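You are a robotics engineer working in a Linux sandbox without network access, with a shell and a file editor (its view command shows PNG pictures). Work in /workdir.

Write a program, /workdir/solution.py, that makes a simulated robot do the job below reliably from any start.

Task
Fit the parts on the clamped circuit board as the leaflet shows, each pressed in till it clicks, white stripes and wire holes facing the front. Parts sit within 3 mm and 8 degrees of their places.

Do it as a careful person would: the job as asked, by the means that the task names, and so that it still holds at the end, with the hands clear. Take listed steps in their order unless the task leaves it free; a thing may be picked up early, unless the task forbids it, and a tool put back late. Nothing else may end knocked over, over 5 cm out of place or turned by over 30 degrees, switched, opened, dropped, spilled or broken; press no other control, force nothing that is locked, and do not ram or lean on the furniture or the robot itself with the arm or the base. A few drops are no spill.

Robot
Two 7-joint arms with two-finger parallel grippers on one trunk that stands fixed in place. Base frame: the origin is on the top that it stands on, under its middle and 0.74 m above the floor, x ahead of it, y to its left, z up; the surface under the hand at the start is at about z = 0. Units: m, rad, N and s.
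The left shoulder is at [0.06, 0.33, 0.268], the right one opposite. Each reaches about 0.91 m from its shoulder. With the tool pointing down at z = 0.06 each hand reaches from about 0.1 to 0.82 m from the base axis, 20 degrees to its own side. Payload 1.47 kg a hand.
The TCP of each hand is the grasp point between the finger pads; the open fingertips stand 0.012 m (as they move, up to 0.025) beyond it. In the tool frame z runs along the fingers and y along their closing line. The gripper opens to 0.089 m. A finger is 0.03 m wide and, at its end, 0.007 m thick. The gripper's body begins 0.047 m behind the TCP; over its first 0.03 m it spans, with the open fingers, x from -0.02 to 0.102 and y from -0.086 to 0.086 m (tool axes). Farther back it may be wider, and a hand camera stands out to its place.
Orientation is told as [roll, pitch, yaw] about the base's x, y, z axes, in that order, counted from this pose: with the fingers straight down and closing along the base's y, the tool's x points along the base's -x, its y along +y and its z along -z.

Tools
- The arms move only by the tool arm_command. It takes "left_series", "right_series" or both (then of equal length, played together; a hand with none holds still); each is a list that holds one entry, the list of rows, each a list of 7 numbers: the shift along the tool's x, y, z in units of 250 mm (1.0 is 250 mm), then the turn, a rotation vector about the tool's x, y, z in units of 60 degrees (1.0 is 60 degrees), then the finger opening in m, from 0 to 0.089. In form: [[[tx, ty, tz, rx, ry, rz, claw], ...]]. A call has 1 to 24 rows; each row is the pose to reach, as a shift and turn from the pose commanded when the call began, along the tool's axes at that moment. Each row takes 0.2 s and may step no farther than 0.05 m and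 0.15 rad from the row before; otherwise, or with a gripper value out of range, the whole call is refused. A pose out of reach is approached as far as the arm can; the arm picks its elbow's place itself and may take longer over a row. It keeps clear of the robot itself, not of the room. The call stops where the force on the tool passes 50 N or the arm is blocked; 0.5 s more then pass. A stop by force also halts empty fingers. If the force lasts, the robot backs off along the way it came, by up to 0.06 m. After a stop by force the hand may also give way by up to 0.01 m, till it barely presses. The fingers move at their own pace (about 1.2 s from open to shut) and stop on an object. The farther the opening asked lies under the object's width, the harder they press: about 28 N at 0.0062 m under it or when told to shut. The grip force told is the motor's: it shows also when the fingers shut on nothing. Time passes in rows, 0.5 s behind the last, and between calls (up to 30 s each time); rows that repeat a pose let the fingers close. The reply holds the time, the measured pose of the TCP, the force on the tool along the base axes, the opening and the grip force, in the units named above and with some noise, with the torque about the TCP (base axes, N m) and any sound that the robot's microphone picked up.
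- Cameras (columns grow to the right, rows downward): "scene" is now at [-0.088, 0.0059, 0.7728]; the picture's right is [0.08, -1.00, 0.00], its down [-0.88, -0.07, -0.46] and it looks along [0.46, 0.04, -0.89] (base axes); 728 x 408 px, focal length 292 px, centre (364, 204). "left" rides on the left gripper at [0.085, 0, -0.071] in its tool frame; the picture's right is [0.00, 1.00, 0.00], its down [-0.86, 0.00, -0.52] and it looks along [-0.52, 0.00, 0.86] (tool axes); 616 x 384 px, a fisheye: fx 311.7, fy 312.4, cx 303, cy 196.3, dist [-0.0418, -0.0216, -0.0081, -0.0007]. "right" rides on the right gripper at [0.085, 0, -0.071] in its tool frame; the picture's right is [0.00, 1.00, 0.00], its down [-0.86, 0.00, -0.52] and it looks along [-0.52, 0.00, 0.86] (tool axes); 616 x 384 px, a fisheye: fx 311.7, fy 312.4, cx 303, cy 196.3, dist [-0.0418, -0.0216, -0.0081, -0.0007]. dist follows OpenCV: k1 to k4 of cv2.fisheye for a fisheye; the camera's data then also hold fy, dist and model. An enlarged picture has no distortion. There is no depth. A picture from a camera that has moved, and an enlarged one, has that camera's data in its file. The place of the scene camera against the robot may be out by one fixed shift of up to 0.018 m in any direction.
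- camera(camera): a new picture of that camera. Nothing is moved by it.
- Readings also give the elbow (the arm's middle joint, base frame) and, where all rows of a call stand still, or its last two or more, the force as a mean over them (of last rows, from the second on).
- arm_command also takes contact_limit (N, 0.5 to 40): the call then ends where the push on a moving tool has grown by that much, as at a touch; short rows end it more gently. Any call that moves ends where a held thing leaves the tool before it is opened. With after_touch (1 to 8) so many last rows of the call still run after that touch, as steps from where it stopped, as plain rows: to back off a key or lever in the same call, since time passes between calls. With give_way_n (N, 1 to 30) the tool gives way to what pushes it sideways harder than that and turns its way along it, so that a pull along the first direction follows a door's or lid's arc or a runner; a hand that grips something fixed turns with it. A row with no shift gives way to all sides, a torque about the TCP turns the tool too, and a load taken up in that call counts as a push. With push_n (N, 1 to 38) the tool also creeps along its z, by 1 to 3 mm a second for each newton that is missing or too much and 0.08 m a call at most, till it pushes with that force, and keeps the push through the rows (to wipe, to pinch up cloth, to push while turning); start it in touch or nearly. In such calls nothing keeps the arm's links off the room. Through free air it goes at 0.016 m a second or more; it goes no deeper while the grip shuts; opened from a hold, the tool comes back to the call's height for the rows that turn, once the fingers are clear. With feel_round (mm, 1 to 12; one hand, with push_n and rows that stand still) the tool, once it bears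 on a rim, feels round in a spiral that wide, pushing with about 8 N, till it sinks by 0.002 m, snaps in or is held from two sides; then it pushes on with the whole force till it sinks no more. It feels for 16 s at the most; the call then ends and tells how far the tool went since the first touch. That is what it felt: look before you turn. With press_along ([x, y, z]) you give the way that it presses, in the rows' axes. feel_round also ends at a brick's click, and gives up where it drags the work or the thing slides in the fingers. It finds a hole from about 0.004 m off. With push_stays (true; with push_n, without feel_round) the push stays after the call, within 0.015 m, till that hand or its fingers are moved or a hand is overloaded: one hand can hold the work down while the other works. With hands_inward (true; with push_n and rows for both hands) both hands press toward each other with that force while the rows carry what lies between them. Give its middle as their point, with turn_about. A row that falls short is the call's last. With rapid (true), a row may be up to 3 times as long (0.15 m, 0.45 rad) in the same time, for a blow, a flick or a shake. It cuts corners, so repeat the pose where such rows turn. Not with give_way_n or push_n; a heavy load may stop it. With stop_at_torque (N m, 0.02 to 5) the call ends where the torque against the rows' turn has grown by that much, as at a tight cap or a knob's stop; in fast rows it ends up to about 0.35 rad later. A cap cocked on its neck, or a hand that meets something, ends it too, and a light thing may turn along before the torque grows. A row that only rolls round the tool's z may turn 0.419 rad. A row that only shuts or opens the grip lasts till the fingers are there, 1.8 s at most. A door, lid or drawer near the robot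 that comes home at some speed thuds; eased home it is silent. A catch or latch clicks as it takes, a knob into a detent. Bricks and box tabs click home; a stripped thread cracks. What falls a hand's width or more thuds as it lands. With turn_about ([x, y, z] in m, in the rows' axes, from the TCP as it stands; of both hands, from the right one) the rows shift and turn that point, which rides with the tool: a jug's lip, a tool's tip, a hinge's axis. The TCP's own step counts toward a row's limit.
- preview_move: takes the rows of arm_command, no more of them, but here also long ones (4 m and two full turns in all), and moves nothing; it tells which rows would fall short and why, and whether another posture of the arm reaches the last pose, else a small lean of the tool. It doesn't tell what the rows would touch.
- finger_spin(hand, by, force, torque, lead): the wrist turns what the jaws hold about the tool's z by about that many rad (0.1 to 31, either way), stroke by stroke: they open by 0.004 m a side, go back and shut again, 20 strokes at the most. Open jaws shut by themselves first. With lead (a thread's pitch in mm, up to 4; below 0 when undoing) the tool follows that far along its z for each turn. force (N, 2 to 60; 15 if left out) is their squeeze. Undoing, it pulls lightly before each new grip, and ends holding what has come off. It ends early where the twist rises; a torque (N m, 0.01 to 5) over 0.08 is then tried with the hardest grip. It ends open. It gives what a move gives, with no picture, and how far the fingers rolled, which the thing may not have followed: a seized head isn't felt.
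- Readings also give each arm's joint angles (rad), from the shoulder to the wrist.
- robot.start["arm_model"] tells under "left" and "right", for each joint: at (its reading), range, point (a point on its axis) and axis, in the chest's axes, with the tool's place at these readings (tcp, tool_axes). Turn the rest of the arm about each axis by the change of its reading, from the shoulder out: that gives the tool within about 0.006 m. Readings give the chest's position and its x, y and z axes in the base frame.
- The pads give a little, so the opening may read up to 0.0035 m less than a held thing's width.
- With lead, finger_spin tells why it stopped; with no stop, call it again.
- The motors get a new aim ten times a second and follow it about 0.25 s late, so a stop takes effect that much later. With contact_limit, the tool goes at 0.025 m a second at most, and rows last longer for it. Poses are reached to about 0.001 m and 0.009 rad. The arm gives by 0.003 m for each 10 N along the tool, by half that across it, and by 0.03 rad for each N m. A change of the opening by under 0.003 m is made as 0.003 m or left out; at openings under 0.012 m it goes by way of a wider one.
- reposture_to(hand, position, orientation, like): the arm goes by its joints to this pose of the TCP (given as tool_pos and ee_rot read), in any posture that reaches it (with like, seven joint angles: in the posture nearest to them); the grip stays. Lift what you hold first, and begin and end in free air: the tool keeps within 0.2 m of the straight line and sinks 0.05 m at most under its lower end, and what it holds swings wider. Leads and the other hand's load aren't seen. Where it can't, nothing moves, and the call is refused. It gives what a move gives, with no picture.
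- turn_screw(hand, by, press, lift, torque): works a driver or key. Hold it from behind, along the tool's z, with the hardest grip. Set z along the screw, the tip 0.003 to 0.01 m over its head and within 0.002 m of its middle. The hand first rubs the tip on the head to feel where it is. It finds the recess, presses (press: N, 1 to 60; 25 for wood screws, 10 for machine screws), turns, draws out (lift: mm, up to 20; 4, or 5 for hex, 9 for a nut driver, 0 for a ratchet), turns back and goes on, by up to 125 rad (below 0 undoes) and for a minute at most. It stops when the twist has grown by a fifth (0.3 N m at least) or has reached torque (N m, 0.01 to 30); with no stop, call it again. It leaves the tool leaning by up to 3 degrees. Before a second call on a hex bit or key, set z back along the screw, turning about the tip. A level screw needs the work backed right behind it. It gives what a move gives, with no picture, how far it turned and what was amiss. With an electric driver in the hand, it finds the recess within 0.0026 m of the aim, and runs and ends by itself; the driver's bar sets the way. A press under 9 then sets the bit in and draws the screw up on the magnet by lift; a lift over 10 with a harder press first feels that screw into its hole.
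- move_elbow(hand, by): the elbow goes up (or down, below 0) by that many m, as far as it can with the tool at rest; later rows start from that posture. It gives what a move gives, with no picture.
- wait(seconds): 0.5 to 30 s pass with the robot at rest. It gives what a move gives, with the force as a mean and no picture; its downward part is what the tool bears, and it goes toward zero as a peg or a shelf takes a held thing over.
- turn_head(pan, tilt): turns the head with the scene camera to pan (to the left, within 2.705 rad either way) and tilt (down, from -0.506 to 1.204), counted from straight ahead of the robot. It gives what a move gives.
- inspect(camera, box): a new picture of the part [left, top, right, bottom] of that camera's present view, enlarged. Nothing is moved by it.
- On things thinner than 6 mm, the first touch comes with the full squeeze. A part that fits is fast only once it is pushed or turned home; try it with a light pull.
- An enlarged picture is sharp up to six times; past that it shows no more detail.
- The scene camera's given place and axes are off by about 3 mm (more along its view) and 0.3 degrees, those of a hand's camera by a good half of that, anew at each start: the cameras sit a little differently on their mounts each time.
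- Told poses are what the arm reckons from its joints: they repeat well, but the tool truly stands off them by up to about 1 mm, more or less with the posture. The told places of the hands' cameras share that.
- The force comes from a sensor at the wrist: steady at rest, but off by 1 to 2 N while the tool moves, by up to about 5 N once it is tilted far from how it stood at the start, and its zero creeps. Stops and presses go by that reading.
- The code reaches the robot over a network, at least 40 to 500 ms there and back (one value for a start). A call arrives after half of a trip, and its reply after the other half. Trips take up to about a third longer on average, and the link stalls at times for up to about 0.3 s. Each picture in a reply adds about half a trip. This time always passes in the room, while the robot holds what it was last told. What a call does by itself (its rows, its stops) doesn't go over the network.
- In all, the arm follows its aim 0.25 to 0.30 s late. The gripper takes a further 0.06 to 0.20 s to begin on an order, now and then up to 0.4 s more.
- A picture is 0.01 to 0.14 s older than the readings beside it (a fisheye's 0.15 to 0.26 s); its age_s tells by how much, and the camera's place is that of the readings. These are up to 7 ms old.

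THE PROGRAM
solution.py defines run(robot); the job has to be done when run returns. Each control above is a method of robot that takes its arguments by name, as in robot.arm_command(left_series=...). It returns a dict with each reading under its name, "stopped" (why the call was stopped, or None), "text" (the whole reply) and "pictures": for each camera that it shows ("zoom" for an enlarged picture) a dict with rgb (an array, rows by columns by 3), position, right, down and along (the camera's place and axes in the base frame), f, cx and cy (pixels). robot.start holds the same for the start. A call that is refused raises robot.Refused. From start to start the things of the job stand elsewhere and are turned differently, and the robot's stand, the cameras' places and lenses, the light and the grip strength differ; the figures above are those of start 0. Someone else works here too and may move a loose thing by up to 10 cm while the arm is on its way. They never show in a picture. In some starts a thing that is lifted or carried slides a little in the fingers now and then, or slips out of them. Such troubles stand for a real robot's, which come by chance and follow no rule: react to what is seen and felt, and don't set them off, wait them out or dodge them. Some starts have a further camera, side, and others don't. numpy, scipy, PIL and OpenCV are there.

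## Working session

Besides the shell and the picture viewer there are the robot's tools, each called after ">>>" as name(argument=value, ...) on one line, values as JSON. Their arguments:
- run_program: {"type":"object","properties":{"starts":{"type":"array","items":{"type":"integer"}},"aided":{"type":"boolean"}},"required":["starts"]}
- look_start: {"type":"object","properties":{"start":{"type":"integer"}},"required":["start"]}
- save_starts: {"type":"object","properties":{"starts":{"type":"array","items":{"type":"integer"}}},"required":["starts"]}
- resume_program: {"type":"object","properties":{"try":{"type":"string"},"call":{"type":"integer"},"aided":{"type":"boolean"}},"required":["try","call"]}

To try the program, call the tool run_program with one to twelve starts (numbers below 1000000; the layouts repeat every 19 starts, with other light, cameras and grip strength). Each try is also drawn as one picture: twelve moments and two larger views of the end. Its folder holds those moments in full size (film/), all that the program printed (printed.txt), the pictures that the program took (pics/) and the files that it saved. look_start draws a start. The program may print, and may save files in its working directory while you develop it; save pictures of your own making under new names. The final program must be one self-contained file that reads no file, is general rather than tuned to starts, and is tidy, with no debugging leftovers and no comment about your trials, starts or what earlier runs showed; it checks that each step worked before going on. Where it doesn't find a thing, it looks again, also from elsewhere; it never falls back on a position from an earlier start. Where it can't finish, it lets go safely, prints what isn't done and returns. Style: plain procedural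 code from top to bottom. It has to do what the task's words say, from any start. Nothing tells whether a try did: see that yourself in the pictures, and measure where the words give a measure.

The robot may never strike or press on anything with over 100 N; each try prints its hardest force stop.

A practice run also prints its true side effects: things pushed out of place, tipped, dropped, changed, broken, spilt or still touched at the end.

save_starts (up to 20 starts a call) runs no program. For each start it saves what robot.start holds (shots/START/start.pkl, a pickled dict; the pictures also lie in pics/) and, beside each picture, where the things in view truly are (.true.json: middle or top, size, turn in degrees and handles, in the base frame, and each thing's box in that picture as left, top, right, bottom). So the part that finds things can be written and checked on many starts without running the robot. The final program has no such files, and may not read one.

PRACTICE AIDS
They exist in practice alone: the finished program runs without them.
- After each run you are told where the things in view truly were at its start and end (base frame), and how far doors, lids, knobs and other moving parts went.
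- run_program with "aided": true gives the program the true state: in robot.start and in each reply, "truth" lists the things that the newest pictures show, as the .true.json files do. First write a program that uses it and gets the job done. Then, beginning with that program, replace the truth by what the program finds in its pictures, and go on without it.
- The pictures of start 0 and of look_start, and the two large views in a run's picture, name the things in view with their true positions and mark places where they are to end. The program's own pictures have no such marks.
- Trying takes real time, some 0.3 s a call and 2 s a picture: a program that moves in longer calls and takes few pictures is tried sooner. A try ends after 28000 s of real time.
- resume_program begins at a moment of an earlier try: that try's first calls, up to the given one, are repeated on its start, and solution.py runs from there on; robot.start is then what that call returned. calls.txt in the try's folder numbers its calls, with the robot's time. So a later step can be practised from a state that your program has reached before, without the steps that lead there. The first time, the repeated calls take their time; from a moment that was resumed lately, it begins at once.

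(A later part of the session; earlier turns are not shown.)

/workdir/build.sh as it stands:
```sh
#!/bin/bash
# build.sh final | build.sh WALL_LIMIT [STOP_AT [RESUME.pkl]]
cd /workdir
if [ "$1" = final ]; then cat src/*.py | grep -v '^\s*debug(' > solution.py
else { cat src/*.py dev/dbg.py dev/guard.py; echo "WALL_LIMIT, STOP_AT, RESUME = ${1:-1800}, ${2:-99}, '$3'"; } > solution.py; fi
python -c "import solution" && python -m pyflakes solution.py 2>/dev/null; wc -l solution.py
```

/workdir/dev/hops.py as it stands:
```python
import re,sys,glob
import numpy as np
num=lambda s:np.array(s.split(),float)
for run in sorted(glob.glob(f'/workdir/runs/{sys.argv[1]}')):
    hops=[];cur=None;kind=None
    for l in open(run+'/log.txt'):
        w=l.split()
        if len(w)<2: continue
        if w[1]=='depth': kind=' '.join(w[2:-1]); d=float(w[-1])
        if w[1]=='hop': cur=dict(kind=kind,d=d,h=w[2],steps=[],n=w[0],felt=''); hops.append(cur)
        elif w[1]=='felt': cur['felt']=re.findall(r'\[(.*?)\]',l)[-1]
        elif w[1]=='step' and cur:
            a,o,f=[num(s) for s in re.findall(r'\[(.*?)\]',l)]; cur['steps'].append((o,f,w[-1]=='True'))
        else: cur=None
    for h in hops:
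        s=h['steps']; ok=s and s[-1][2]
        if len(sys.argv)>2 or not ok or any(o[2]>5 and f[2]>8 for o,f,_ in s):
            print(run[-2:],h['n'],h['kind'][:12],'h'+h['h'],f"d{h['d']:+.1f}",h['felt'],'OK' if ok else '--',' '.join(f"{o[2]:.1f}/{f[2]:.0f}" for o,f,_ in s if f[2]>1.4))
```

View /workdir/pics/m.png

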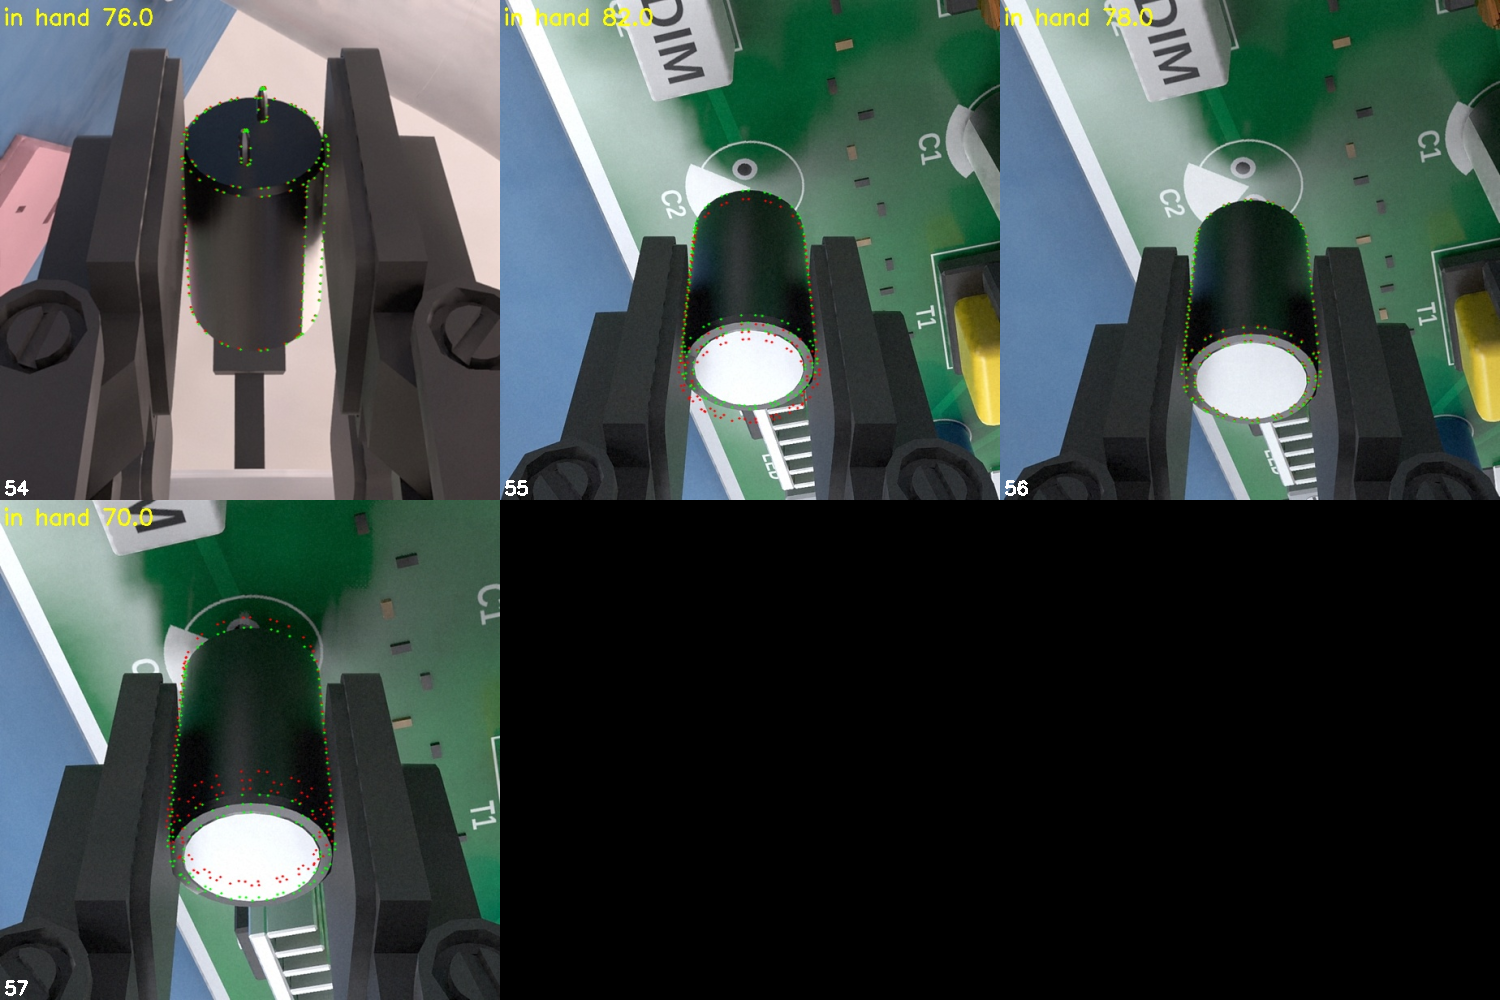

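```bash
cd /workdir && ls && wc -l src/*.py && ./build.sh 4000 && wc -l solution.py
```

```text
build.sh
dev
keep
lg
pics
runs
shots
solution.py
src
start0
   104 src/a_head.py
   157 src/b_models.py
   303 src/c_vision.py
    56 src/c_xboard.py
   159 src/d_arms.py
   221 src/e_move.py
    31 src/f_calib.py
   243 src/f_survey.py
   150 src/g_find.py
   366 src/h_grasp.py
   251 src/i_fit.py
  2041 total
2121 solution.py
2121 solution.py
```

```bash
cd /workdir && cat src/i_fit.py
```

```text
# ---------------------------------------------------------------- passing a part on and fitting it
ON_PINS = (PIN_LENGTH - 0.3) * MM


def hand_over(cell, giver):
    """Pass a part that is held by its foot to the other hand, which takes it by its top; True if that holds it."""
    taker, held = OTHER[giver], cell["holds"][giver]
    model, side = MODELS[held["kind"]], SIDE[giver]
    rotation = turn([0, 1.05, 0]) @ axes_from(np.array([0, side, -1.0]), [0, -side, -1])
    crossed = np.array([[0, 0, 1], [0, -1, 0], [1, 0, 0]])

    def taking():
        """The taker's pose in the giver's tool frame, and the width and area that it would hold."""
        tips = np.array([-FINGER_HALF - 0.002, 0, place(held["pose"], UP * (model["top"] - 0.005))[2]])
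        _, widths, areas = pinch(model, held["pose"][1].T @ crossed, place(invert(held["pose"]), tips[None]))
        width = np.clip(widths[0], 0.01, 0.05)
        return backed_off((tips, crossed), finger_reach(width)), width, areas[0]

    relative, width, _ = taking()
    set_fingers(cell, taker, width + 0.014)
    for height in (0.1, 0.125, 0.15):
        station = backed_off((np.array([max(0.18, cell["board"][0][0] - 0.145), 0, height]), rotation), 0.02)
        meeting = compose(station, relative)
        ways = {giver: [station, backed_off(station, HOVER)], taker: [backed_off(meeting, HOVER), meeting]}
        if all(find_posture(cell, hand, poses) for hand, poses in ways.items()):
            break
    if not (all(go_to(cell, hand, poses) and still_holds(cell, giver) for hand, poses in ways.items()) and look_in_hand(cell, giver)):
        return False
    relative, width, area = taking()
    debug("taking", relative[0] / MM, width, area)
    if area < LEAST_AREA or held["pose"][1][0, 2] > -0.88:
        return False
    if not (close_in(cell, taker, compose(tool_pose(cell, giver), relative), 0.025) and still_holds(cell, giver)):
        withdraw(cell, taker, HOVER)
        return False
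    if not grip(cell, taker, held["kind"], compose(tool_pose(cell, giver), held["pose"]), width):
        let_go(cell, taker, width + 0.02)
        return False
    let_go(cell, giver, cell["width"][giver] + 0.014)
    park(cell, giver)
    return still_holds(cell, taker)


def seat_on(board, index):
    _, x, y = PLACES[index]
    return compose(board, (np.array([x, y, 0]) * MM, np.eye(3)))


def over_seat(cell, hand, seat, height):
    """The tool pose that puts the held part so high over its seat."""
    return compose(shifted(seat, height * UP), invert(cell["holds"][hand]["pose"]))


def height_over(cell, hand, seat):
    return compose(tool_pose(cell, hand), cell["holds"][hand]["pose"])[0][2] - seat[0][2]


def take_aim(cell, hand, index):
    """Hold the part over its place and measure both in one picture; returns the seat's pose, or None."""
    held, seat = cell["holds"][hand], seat_on(cell["board"], index)
    if held["kind"] == "ring choke" and held["pose"][1][0, 1] > 0:
        held["pose"] = compose(held["pose"], (np.zeros(3), turn(UP * np.pi)))
    for _ in range(3):
        hover = over_seat(cell, hand, seat, 0.02)
        if np.linalg.norm(tool_pose(cell, hand)[0] - hover[0]) > 0.02 or np.linalg.norm(tool_pose(cell, hand)[1] - hover[1]) > 0.3:
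            if tool_pose(cell, hand)[0][2] < 0.1:
                lift(cell, hand, 0.04)
            if not (go_to(cell, hand, [shifted(hover, 0.045 * UP), shifted(hover, -0.015 * UP)]) and still_holds(cell, hand)):
                return None
        slide(cell, hand, hover, step=0.012)
        view = look_in_hand(cell, hand, seat[0])
        if view is None:
            return None
        holes, pixels = find_rings(view, cell["board"], HOLES, 4)
        board, count = fit_board(view, cell["board"], holes, pixels, (0.05, 0.05, 10, 3))
        seat = seat_on(board, index)
        debug("aim", count, (seat[0] - seat_on(cell["board"], index)[0]) / MM)
        aimed = over_seat(cell, hand, seat, 0.02)
        if np.linalg.norm(aimed[0] - hover[0]) < 0.003 and np.linalg.norm(turn_between(aimed[1], hover[1])) < 0.08:
            break
    return seat


def bear_down(cell, hand, home, force):
    """Go down toward a tool position in steps, till a click is heard or a force is reached, and ease off again.

    Under a load the arm gives outward, so a loaded step is steered inward and away from any sideways force.
    While the pins still stand on top of the board, the force stays below that at which a part slides in the fingers.
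    Returns the least height over that position.
    """
    unloaded, load, aim = wrench(cell, hand)[0], np.zeros(3), tool_pose(cell, hand)[0]
    inward, off = unit((cell["arm"][hand]["points"][0] - home) * (1, 1, 0)), aim - home
    for _ in range(20):
        steer = (0.6 * inward + np.clip(0.2 * load, -1, 1)) * MM if load[2] > 1.5 else -0.6 * off
        shift = steer * (1, 1, 0) - 2 * MM * UP
        nudge(cell, hand, shift)
        aim, load, off = aim + shift, wrench(cell, hand)[0] - unloaded, tool_pose(cell, hand)[0] - home
        debug("step", ((aim - home) / MM).round(1), (off / MM).round(1), load.round(1), cell["clicked"])
        if cell["clicked"] or off[2] < -2.5 * MM or load[2] > (force if off[2] < ON_PINS else min(force, 10)):
            break
    nudge(cell, hand, home + off - aim)
    return off[2]


def feel_depth(cell, hand, seat, aside):
    """Set the pins down beside their holes to learn how far the part is from the camera, which pictures show poorly.

    False if they don't touch about where they should.
    """
    held = cell["holds"][hand]
    beside = over_seat(cell, hand, compose(seat, (aside, np.eye(3))), 0)
    slide(cell, hand, shifted(beside, 0.01 * UP), step=0.006, contact_limit=5)
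    excess = bear_down(cell, hand, beside[0], 3) - PIN_LENGTH * MM
    debug("depth", held["kind"], excess / MM)
    ray = held["pose"][0] - cell["mount"][hand]
    held["pose"] = shifted(held["pose"], -ray * excess / (beside[1] @ ray)[2])
    lift(cell, hand, 0.005)
    return still_holds(cell, hand) and abs(excess) < 0.006


def push_home(cell, hand, kind, seat):
    """Let go of a part that stands in its holes, and press on its top with the shut fingertips."""
    let_go(cell, hand, cell["width"][hand] + 0.008)
    rotation = axes_from(tool_pose(cell, hand)[1][:, 0], -UP)
    on_top = backed_off((seat[0] + UP * MODELS[kind]["top"], rotation), finger_reach(0))
    slide(cell, hand, backed_off(on_top, 0.03))
    set_fingers(cell, hand, 0)
    slide(cell, hand, backed_off(on_top, 0.009), step=0.008)
    debug("hop", "tips", np.zeros(3))
    bear_down(cell, hand, on_top[0], 34)
    withdraw(cell, hand, HOVER)


def press_in(cell, hand, seat, spiral):
    """Press the held part into its seat, feeling round for the holes if the pins stay on top; True if it has sunk in."""
    home = over_seat(cell, hand, seat, 0)
    slide(cell, hand, shifted(home, 0.011 * UP))
    debug("hop", 0, ((tool_pose(cell, hand)[0] - home[0]) / MM).round(1))
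    height = bear_down(cell, hand, home[0], 30)
    if height > 0.004 and not cell["clicked"] and still_holds(cell, hand):
        debug("hop", spiral, ((tool_pose(cell, hand)[0] - home[0]) / MM).round(1))
        command(cell, hand, np.zeros((3, 6)), push_n=8, press_along=(-UP @ home[1]).tolist(), feel_round=spiral)
        debug("felt", cell["reading"]["stopped"], ((tool_pose(cell, hand)[0] - home[0]) / MM).round(1))
        if not cell["clicked"]:
            height = bear_down(cell, hand, home[0] + (tool_pose(cell, hand)[0] - home[0]) * (1, 1, 0), 30)
    return height < 0.004


def insert(cell, hand, index):
    """Fit the held part at its place, aiming anew and feeling wider after a miss; True once it has clicked home."""
    kind, x, _ = PLACES[index]
    for spiral in (2, 3, 4):
        seat = take_aim(cell, hand, index)
        if seat is None:
            return False
        cell["clicked"] = False
        sunk = feel_depth(cell, hand, seat, np.array([-2 * np.sign(x), -3.5, 0]) * MM) and press_in(cell, hand, seat, spiral)
        if cell["clicked"]:
            let_go(cell, hand, cell["width"][hand] + 0.008)
        elif sunk and look_in_hand(cell, hand) and height_over(cell, hand, seat) < 0.0035:
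            push_home(cell, hand, kind, seat)
            cell["stale"] |= not cell["clicked"]
        if not still_holds(cell, hand):
            break
        lift(cell, hand, 0.012)
    if not cell["clicked"]:
        lift(cell, hand, 0.04)
    return cell["clicked"]


def fit_part(cell, index):
    """Find, take and fit the part for one place, beginning anew after a mishap; True if it is fitted."""
    kind, missed = PLACES[index][0], 0
    cell["failed"], cell["shyness"] = {hand: [] for hand in HANDS}, 0
    cell["to fit"] = list(dict.fromkeys(later for later, _, _ in PLACES[index:]))
    for _ in range(10):
        thing = find_part(cell, kind)
        if thing is None:
            return False
        plan = choose_grasp(cell, thing, ("top", "foot") if missed % 3 < 2 else ())
        debug("plan", kind, plan and {k: v for k, v in plan.items() if k not in ("tool", "way")})
        if not (plan and pick(cell, thing, plan)):
            missed += 1
        elif plan["role"] != "anyhow":
            hand = plan["hand"]
            if plan["role"] == "foot":
                hand = OTHER[hand] if hand_over(cell, hand) else None
            if hand and insert(cell, hand, index):
                cell["fitted"].append(as_thing(kind, seat_on(cell["board"], index)))
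                return True
        if cell["holds"]["left"] or cell["holds"]["right"]:
            missed = 0
        for hand in HANDS:
            put_down(cell, hand)
    return False


def new_cell(robot):
    """All that the program knows; till it has looked, the whole table counts as cluttered."""
    start = robot.start
    cell = {"robot": robot, "lens": start["pictures"], "arm": {hand: read_arm(start, hand) for hand in HANDS},
            "asked": dict.fromkeys(HANDS, OPEN), "holds": dict.fromkeys(HANDS), "mount": dict.fromkeys(HANDS, CAMERA_AT),
            "mat": dict.fromkeys(HANDS), "scene error": np.zeros(3), "rounds": 0, "stale": False, "clicked": False,
            "tall": [box(standing(0, 0), (520, -400, 0), (800, 400, 270))],
            "low": [box(standing(0, 0), (-1000, -1000, 0), (1000, 1000, 60))], "loose": [], "fitted": [],
            "attempted": [], "failed": {hand: [] for hand in HANDS}, "shyness": 0}
    note(cell, start)
    return cell


def out_of_place(cell):
    """The kinds of the fitted parts that don't show at their places in a last look over the board."""
    gone = []
    for low, high in ((-92, -2), (47, 96)):
        parts = [part for part, (_, x, _) in zip(cell["fitted"], PLACES) if low <= x <= high]
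        views = two_views(cell, place(cell["board"], np.array([(low + high) / 2, 0, 15]) * MM), 0.085) if parts else []
        for part in parts if views else []:
            own = [{key: value for key, value in view.items() if key != "paints"} for view in views]
            score, pose = best_fit(MODELS[part["kind"]], [part["pose"]], own, (1.5, 0.8, 0.5), stiffness(np.eye(3), (3, 3, 3), (300, 300, 300)))
            debug("closing", part["kind"], round(score), (pose[0] - part["pose"][0]) / MM)
            if score < -LEAST_EVIDENCE:
                gone.append(part["kind"])
    return gone


def fit_parts(cell):
    """Fit the parts in the leaflet's order, ending at one that can't be fitted; returns the kinds that are missing."""
    try:
        for index in range(len(cell["fitted"]), len(PLACES)):
            debug("=====", index, cell)
            if not fit_part(cell, index):
                break
    except cell["robot"].Refused as refusal:
        print("The robot refused a move:", refusal)
        for hand in HANDS:
            put_down(cell, hand)
    missing = out_of_place(cell) + [kind for kind, _, _ in PLACES[len(cell["fitted"]):]]
    for hand in HANDS:
        park(cell, hand)
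    return missing


def run(robot):
    cell = new_cell(robot)
    if not learn_cell(cell):
        print("Not done: the circuit board was not found, so no part is fitted.")
        return
    missing = fit_parts(cell)
    print("Not done: " + ", ".join(missing) + " not fitted." if missing else "All parts are fitted and clicked home.")
```

>>> run_program(starts=[95,96,97,98,99,100])

```text
start 95: the program ran to its end; ended at 1689 s after 1028 calls; force stops 0; side effects: none; picture: runs/039_start95/film.png
truly, at the start (base frame, m): mains terminal middle [0.511, 0.345, 0.007], turned -59.0 degrees; film capacitor middle [0.534, -0.359, 0.006], turned -132.0 degrees; ring choke middle [0.269, 0.161, 0.009], turned -43.0 degrees; dimming module middle [0.147, -0.123, 0.008], turned 166.0 degrees; bulk capacitor middle [0.241, 0.293, 0.011], turned -129.0 degrees; bulk capacitor middle [0.29, 0.419, 0.011], turned 179.0 degrees; power transformer middle [0.5, -0.077, 0.017], turned -163.0 degrees; transistor cooler middle [0.433, 0.161, 0.012], turned 123.0 degrees; output capacitor middle [0.201, -0.2, 0.008], turned -145.0 degrees; output capacitor middle [0.25, -0.146, 0.008], turned 36.0 degrees; output terminal middle [0.498, -0.132, 0.007], turned -88.0 degrees; left kitting block middle [0.37, 0.28, 0.006], turned -90.0 degrees; leaflet middle [0.656, -0.072, 0.133], turned -85.0 degrees; right kitting block middle [0.37, -0.28, 0.006], turned -90.0 degrees; emptied bin middle [0.705, 0.52, 0.038], turned -93.0 degrees
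truly, at the end (base frame, m): mains terminal middle [0.346, 0.092, 0.03], turned -91.0 degrees; film capacitor middle [0.408, 0.092, 0.031], turned -90.0 degrees; ring choke middle [0.408, 0.046, 0.035], turned -90.0 degrees; dimming module middle [0.35, 0.046, 0.03], turned -90.0 degrees; bulk capacitor middle [0.352, 0.002, 0.039], turned -90.0 degrees; bulk capacitor middle [0.41, 0.002, 0.039], turned -90.0 degrees; power transformer middle [0.406, -0.047, 0.036], turned -90.0 degrees; transistor cooler middle [0.346, -0.047, 0.036], turned -90.0 degrees; output capacitor middle [0.42, -0.096, 0.034], turned -90.0 degrees; output capacitor middle [0.384, -0.096, 0.034], turned -90.0 degrees; output terminal middle [0.346, -0.096, 0.03], turned -90.0 degrees
All parts are fitted and clicked home.

start 96: the program ran to its end; ended at 1321 s after 818 calls; force stops 0; side effects: none; picture: runs/039_start96/film.png
truly, at the start (base frame, m): mains terminal middle [0.182, 0.307, 0.007], turned 16.0 degrees; film capacitor middle [0.339, 0.004, 0.014], turned -171.0 degrees; ring choke middle [0.386, 0.326, 0.009], turned 165.0 degrees; dimming module middle [0.154, -0.02, 0.008], turned 43.0 degrees; bulk capacitor middle [0.272, 0.283, 0.011], turned -112.0 degrees; bulk capacitor middle [0.385, 0.586, 0.011], turned 99.0 degrees; power transformer middle [0.154, 0.133, 0.017], turned -39.0 degrees; transistor cooler middle [0.222, 0.174, 0.008], turned -33.0 degrees; output capacitor middle [0.269, 0.0, 0.008], turned 11.0 degrees; output capacitor middle [0.257, -0.159, 0.008], turned 86.0 degrees; output terminal middle [0.108, -0.163, 0.007], turned 63.0 degrees; leaflet middle [0.613, 0.046, 0.133], turned -88.0 degrees; right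 kitting block middle [0.37, -0.13, 0.006], turned -90.0 degrees; left kitting block middle [0.37, 0.43, 0.006], turned -90.0 degrees
truly, at the end (base frame, m): mains terminal middle [0.346, 0.242, 0.03], turned -90.0 degrees; film capacitor middle [0.408, 0.242, 0.031], turned -90.0 degrees; ring choke middle [0.408, 0.196, 0.035], turned -90.0 degrees; dimming module middle [0.35, 0.196, 0.03], turned -90.0 degrees; bulk capacitor middle [0.41, 0.152, 0.039], turned -90.0 degrees; bulk capacitor middle [0.352, 0.152, 0.039], turned -90.0 degrees; power transformer middle [0.406, 0.103, 0.036], turned -90.0 degrees; transistor cooler middle [0.346, 0.103, 0.036], turned -90.0 degrees; output capacitor middle [0.384, 0.054, 0.034], turned -90.0 degrees; output capacitor middle [0.42, 0.054, 0.034], turned -90.0 degrees; output terminal middle [0.346, 0.054, 0.03], turned -90.0 degrees; left kitting block middle [0.37, 0.43, 0.006], turned -90.0 degrees
All parts are fitted and clicked home.

start 97: the program ran to its end; ended at 1098 s after 694 calls; force stops 0; side effects: none; picture: runs/039_start97/film.png
truly, at the start (base frame, m): mains terminal middle [0.51, -0.059, 0.007], turned -55.0 degrees; film capacitor middle [0.507, -0.334, 0.006], turned -115.0 degrees; ring choke middle [0.13, 0.078, 0.009], turned -132.0 degrees; dimming module middle [0.138, -0.467, 0.008], turned -36.0 degrees; bulk capacitor middle [0.512, -0.13, 0.011], turned 99.0 degrees; bulk capacitor middle [0.379, 0.259, 0.011], turned -88.0 degrees; power transformer middle [0.628, -0.439, 0.017], turned -133.0 degrees; transistor cooler middle [0.489, 0.001, 0.008], turned 108.0 degrees; output capacitor middle [0.336, -0.523, 0.008], turned 145.0 degrees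; output capacitor middle [0.212, -0.223, 0.008], turned 46.0 degrees; output terminal middle [0.267, -0.162, 0.007], turned 49.0 degrees; right kitting block middle [0.37, -0.43, 0.006], turned -90.0 degrees; leaflet middle [0.674, -0.111, 0.133], turned -100.0 degrees; left kitting block middle [0.37, 0.13, 0.006], turned -90.0 degrees; board carton middle [0.71, -0.65, 0.06], turned -86.0 degrees
truly, at the end (base frame, m): mains terminal middle [0.346, -0.058, 0.03], turned -90.0 degrees; film capacitor middle [0.408, -0.058, 0.031], turned -90.0 degrees; ring choke middle [0.408, -0.104, 0.035], turned -91.0 degrees; dimming module middle [0.35, -0.104, 0.03], turned -90.0 degrees; bulk capacitor middle [0.41, -0.148, 0.039], turned -90.0 degrees; bulk capacitor middle [0.352, -0.148, 0.039], turned -90.0 degrees; power transformer middle [0.406, -0.197, 0.036], turned -90.0 degrees; transistor cooler middle [0.346, -0.197, 0.036], turned -90.0 degrees; output capacitor middle [0.42, -0.246, 0.034], turned -90.0 degrees; output capacitor middle [0.384, -0.246, 0.034], turned -90.0 degrees; output terminal middle [0.346, -0.246, 0.03], turned -90.0 degrees; right kitting block middle [0.37, -0.43, 0.006], turned -90.0 degrees
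All parts are fitted and clicked home.

start 98: the program ran to its end; ended at 1444 s after 980 calls; force stops 0; side effects: none; picture: runs/039_start98/film.png
truly, at the start (base frame, m): mains terminal middle [0.162, 0.021, 0.007], turned 16.0 degrees; film capacitor middle [0.258, -0.473, 0.006], turned -115.0 degrees; ring choke middle [0.416, 0.283, 0.009], turned -41.0 degrees; dimming module middle [0.496, -0.363, 0.008], turned 7.0 degrees; bulk capacitor middle [0.119, -0.07, 0.011], turned 144.0 degrees; bulk capacitor middle [0.391, 0.085, 0.011], turned 2.0 degrees; power transformer middle [0.394, -0.204, 0.017], turned 34.0 degrees; transistor cooler middle [0.397, -0.072, 0.008], turned -86.0 degrees; output capacitor middle [0.156, -0.054, 0.008], turned -177.0 degrees; output capacitor middle [0.364, -0.153, 0.008], turned 130.0 degrees; output terminal middle [0.319, -0.459, 0.007], turned 47.0 degrees; leaflet middle [0.548, 0.0, 0.133], turned -86.0 degrees; board carton middle [0.61, -0.55, 0.06], turned -86.0 degrees; left kitting block middle [0.27, 0.23, 0.006], turned -90.0 degrees; right kitting block middle [0.27, -0.33, 0.006], turned -90.0 degrees
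truly, at the end (base frame, m): mains terminal middle [0.246, 0.042, 0.03], turned -90.0 degrees; film capacitor middle [0.308, 0.042, 0.031], turned -90.0 degrees; ring choke middle [0.308, -0.004, 0.035], turned -90.0 degrees; dimming module middle [0.25, -0.004, 0.03], turned -90.0 degrees; bulk capacitor middle [0.252, -0.048, 0.039], turned -90.0 degrees; bulk capacitor middle [0.31, -0.048, 0.039], turned -90.0 degrees; power transformer middle [0.306, -0.097, 0.036], turned -90.0 degrees; transistor cooler middle [0.246, -0.097, 0.036], turned -90.0 degrees; output capacitor middle [0.284, -0.146, 0.034], turned -90.0 degrees; output capacitor middle [0.32, -0.145, 0.034], turned -90.0 degrees; output terminal middle [0.246, -0.146, 0.03], turned -90.0 degrees; right kitting block middle [0.27, -0.33, 0.006], turned -90.0 degrees
All parts are fitted and clicked home.

start 99: the program ran to its end; ended at 1101 s after 750 calls; force stops 0; side effects: none; picture: runs/039_start99/film.png
truly, at the start (base frame, m): mains terminal middle [0.281, 0.133, 0.007], turned -177.0 degrees; film capacitor middle [0.284, 0.068, 0.006], turned 100.0 degrees; ring choke middle [0.199, 0.268, 0.009], turned 132.0 degrees; dimming module middle [0.118, -0.091, 0.008], turned 124.0 degrees; bulk capacitor middle [0.533, 0.426, 0.011], turned 139.0 degrees; bulk capacitor middle [0.13, 0.419, 0.011], turned 6.0 degrees; power transformer middle [0.226, 0.074, 0.017], turned 63.0 degrees; transistor cooler middle [0.208, 0.185, 0.008], turned -162.0 degrees; output capacitor middle [0.509, -0.239, 0.008], turned -41.0 degrees; output capacitor middle [0.249, -0.219, 0.008], turned 78.0 degrees; output terminal middle [0.491, -0.026, 0.007], turned 46.0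 degrees; left kitting block middle [0.37, 0.43, 0.006], turned -90.0 degrees; leaflet middle [0.675, 0.153, 0.133], turned -95.0 degrees; right kitting block middle [0.37, -0.13, 0.006], turned -90.0 degrees; board carton middle [0.71, -0.35, 0.06], turned -86.0 degrees
truly, at the end (base frame, m): mains terminal middle [0.346, 0.242, 0.03], turned -90.0 degrees; film capacitor middle [0.408, 0.242, 0.031], turned -90.0 degrees; ring choke middle [0.408, 0.196, 0.035], turned -90.0 degrees; dimming module middle [0.35, 0.196, 0.03], turned -90.0 degrees; bulk capacitor middle [0.352, 0.152, 0.039], turned -90.0 degrees; bulk capacitor middle [0.41, 0.152, 0.039], turned -90.0 degrees; power transformer middle [0.406, 0.103, 0.036], turned -90.0 degrees; transistor cooler middle [0.346, 0.103, 0.036], turned -90.0 degrees; output capacitor middle [0.384, 0.054, 0.034], turned -90.0 degrees; output capacitor middle [0.42, 0.054, 0.034], turned -90.0 degrees; output terminal middle [0.346, 0.054, 0.03], turned -91.0 degrees; left kitting block middle [0.37, 0.43, 0.006], turned -90.0 degrees
All parts are fitted and clicked home.

start 100: the program ran to its end; ended at 1843 s after 1156 calls; force stops 0; side effects: none; picture: runs/039_start100/film.png
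truly, at the start (base frame, m): mains terminal middle [0.133, 0.23, 0.007], turned -90.0 degrees; film capacitor middle [0.052, -0.22, 0.006], turned -92.0 degrees; ring choke middle [0.362, 0.231, 0.013], turned 32.0 degrees; dimming module middle [0.239, -0.31, 0.008], turned 51.0 degrees; bulk capacitor middle [0.407, 0.313, 0.011], turned -170.0 degrees; bulk capacitor middle [0.135, 0.102, 0.011], turned -9.0 degrees; power transformer middle [0.317, -0.061, 0.019], turned 136.0 degrees; transistor cooler middle [0.413, 0.444, 0.008], turned -151.0 degrees; output capacitor middle [0.393, -0.248, 0.008], turned -109.0 degrees; output capacitor middle [0.41, 0.088, 0.008], turned -173.0 degrees; output terminal middle [0.371, 0.129, 0.007], turned -39.0 degrees; leaflet middle [0.557, 0.166, 0.133], turned -92.0 degrees; left kitting block middle [0.27, 0.38, 0.006], turned -90.0 degrees; right kitting block middle [0.27, -0.18, 0.006], turned -90.0 degrees
truly, at the end (base frame, m): mains terminal middle [0.246, 0.192, 0.03], turned -90.0 degrees; film capacitor middle [0.308, 0.192, 0.031], turned -90.0 degrees; ring choke middle [0.308, 0.146, 0.035], turned -90.0 degrees; dimming module middle [0.25, 0.146, 0.03], turned -90.0 degrees; bulk capacitor middle [0.252, 0.102, 0.039], turned -90.0 degrees; bulk capacitor middle [0.31, 0.102, 0.039], turned -90.0 degrees; power transformer middle [0.306, 0.053, 0.036], turned -90.0 degrees; transistor cooler middle [0.246, 0.053, 0.036], turned -90.0 degrees; output capacitor middle [0.284, 0.004, 0.034], turned -90.0 degrees; output capacitor middle [0.32, 0.004, 0.034], turned -90.0 degrees; output terminal middle [0.246, 0.004, 0.03], turned -90.0 degrees; left kitting block middle [0.27, 0.38, 0.006],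 turned -90.0 degrees
All parts are fitted and clicked home.
```

```bash
cd /workdir && cp solution.py keep/v039.py; cp -r src keep/src039; python dev/story.py '039*' | cut -c1-220; python dev/hops.py '039*' | cut -c1-220 | head -40
```

```text
## 100
   0:main@31 E84 anyR put E74 fooR i78 put E132 anyR put E132 fooR i109 put E84 anyL put E81 fooL i67 i120 d0.2 h0 CLICK
   3:film@359 E93 anyL put E93 anyR put E91 fooR i65 put E92 fooR i76 i53 i57 d0.9 h0 CLICK
   9:bulk@769 E110 fooR i74 i76 i79 d-0.8 h0 h2 i64 i76 d1.2 h0 h3 i73 d-1.6 h0 h4 i68 put E99 fooL noway LOST MAP e e E123 fooL refused i70 i69 i69 d-1.6 h0 h2 CLICK
   10:bulk@1032 e E26 fooL E13 MAP E87 fooL i73 i72 d-0.0 h0 CLICK
## 95
   2:dimm@145 E79 fooL i37 LOST noway MAP E70 fooR i29 i18 i23 d-1.4 h0 CLICK
   3:film@262 e e E90 fooR short E92 fooR i76 i69 LOST MAP E87 anyR put E97 fooR i64 i66 i73 d-2.3 h0 CLICK
   7:tran@670 E18 E33 fooL e MAP E124 fooL i87 i49 i50 d-1.2 h0 CLICK
   9:bulk@818 E106 fooL refused i79 i71 i71 d-1.2 h0 CLICK
   10:bulk@877 E99 fooR e MAP e E77 anyR put E81 fooL i71 i103 i103 d-0.9 h0 CLICK
## 96
   1:outp@110 E66 anyL noway put MAP E59 fooL i34 i78 d0.4 h0 CLICK
   9:bulk@621 E100 fooL i65 LOST MAP E100 fooR i77 i71 d-1.0 h0 CLICK
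## 97
   2:dimm@141 E85 anyR put E93 fooR refused i58 i45 d0.3 h0 CLICK
   4:outp@273 E73 anyR put E74 fooR i34 i34 i34 d-3.3 h0 h2 CLICK
   7:tran@472 E129 fooL i67 refused i48 i50 d-2.2 h0 CLICK
## 98
   1:outp@83 E70 fooR noway LOST MAP E60 anyL put E76 fooL refused i38 refused i39 d1.6 h0 CLICK
   10:bulk@731 E89 fooL noway LOST MAP E110 fooR i78 refused i78 i87 d-1.5 h0 h2 i86 d-1.2 h0 h3 i76 i88 d-1.6 h0 h4 i71 put E109 fooL i66 i73 d-0.4 h0 CLICK
## 99
00 544 output capac h0 d+0.8  OK 7.4/2 7.0/4 5.4/6 5.4/9 4.7/12 2.8/12 -0.0/10
00 597 output capac h0 d+1.1  OK 6.3/5 5.4/7 5.4/10 5.1/13 4.8/16 2.3/14 -0.3/13
00 816 bulk capacit h0 d-0.8  -- 7.3/2 5.9/2 5.9/7 5.8/12
00 822 bulk capacit h2 d-0.8 -1.7 -2.   5.8 -- 5.7/6 5.7/10 5.7/14 5.7/17 5.6/20 5.4/23 4.3/25 2.9/25 1.9/26 0.1/28 -2.0/27 -3.8/28
00 849 bulk capacit h0 d+1.2  -- 7.6/2 6.2/4 6.1/7 6.1/12
00 855 bulk capacit h3 d+1.2 -2.5 -1.4  5.8 -- 5.7/4 5.7/8 5.7/12 5.7/17 5.7/20 5.7/23 5.6/28 5.4/29 4.7/30
00 878 bulk capacit h0 d-1.6  -- 6.0/3 6.0/5 6.0/10 6.0/14
00 885 bulk capacit h4 d-1.6 2.8 5.6 4.8 -- 4.8/4 4.8/9 4.8/12 4.7/17 4.7/20 4.5/24 2.7/24 1.8/24 0.2/25 -1.8/24 -5.0/22
00 1012 bulk capacit h0 d-1.6  -- 6.7/8 6.6/12
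00 1127 bulk capacit h0 d-0.0  OK 7.3/2 7.1/4 5.6/5 5.3/6 5.3/11 4.6/13 2.6/13 -0.1/11
95 522 output capac h0 d-3.4  OK 6.9/4 5.8/5 5.5/8 5.3/11 3.5/12 0.4/8
95 580 output capac h0 d-1.2  OK 7.1/3 6.9/6 5.2/7 5.1/9 5.0/13 5.0/18 4.4/20 -0.4/13
95 999 bulk capacit h0 d-0.9  OK 7.2/6 7.2/4 6.8/7 6.4/8 5.3/10 5.2/12 5.2/19 4.9/22 4.4/22 0.2/17
96 401 output capac h0 d-0.2  OK 7.4/3 6.4/5 5.5/6 5.5/9 5.4/12 4.6/14 3.0/13 -0.1/11
97 342 output capac h0 d-3.3  -- 6.1/2 6.1/5 6.1/8 6.1/9 6.1/12
97 401 output capac h0 d+0.0  OK 7.1/2 6.8/4 5.5/5 5.4/8 5.0/12 3.3/12 0.1/8
97 615 bulk capacit h0 d+0.5  OK 7.5/3 6.4/4 5.7/5 5.7/8 5.6/10 5.2/12 4.7/16 0.0/10
98 331 film capacit h0 d-2.0  OK 7.4/2 6.9/3 5.6/5 5.4/8 5.2/13 3.1/12 0.3/9
98 415 output capac h0 d-3.7  OK 5.6/2 5.2/6 5.2/9 5.2/12 5.1/15 5.1/17 -0.2/10
98 498 output capac h0 d-0.3  OK 6.5/3 5.5/6 5.4/9 4.6/12 2.6/11 0.1/10
98 719 bulk capacit h0 d+0.2  OK 7.2/4 5.8/6 5.4/9 5.4/12 5.0/16 4.6/19 0.2/11
98 825 bulk capacit h0 d-1.5  -- 8.3/3 7.1/4 7.1/6 7.1/11
98 831 bulk capacit h2 d-1.5 -0.  -0.6  5.7 -- 5.7/5 5.7/8 5.7/12
98 848 bulk capacit h0 d-1.2  -- 5.8/2 5.8/6 5.8/10
98 854 bulk capacit h3 d-1.2 -1.2 -3.   5.2 -- 5.2/5 5.2/9 5.2/11 5.2/15 5.1/19 5.1/21 4.3/23 2.8/24 1.5/24 0.0/25 -1.2/26 -3.1/26
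98 882 bulk capacit h0 d-1.6  -- 6.0/2 5.9/7 5.9/11
98 888 bulk capacit h4 d-1.6 -10.    4.1   5.4 -- 5.4/5 5.4/8 5.4/12 5.4/15 5.4/18 5.3/22 4.7/24 3.2/24 1.6/24 0.4/24 -1.3/24 -4.3/22
99 404 output capac h0 d+0.1  OK 7.0/5 6.2/6 5.4/8 5.4/11 5.4/15 5.1/18 5.0/22 -0.2/14
99 661 bulk capacit h0 d+0.2  OK 7.6/2 7.4/4 6.3/5 5.8/6 5.5/9 5.4/12 5.2/14 4.8/17 2.2/9 0.3/14
99 719 bulk capacit h0 d-0.7  OK 7.2/3 6.7/6 5.7/7 5.4/9 5.4/9 5.3/14 5.3/17 4.6/19 -0.3/12
```

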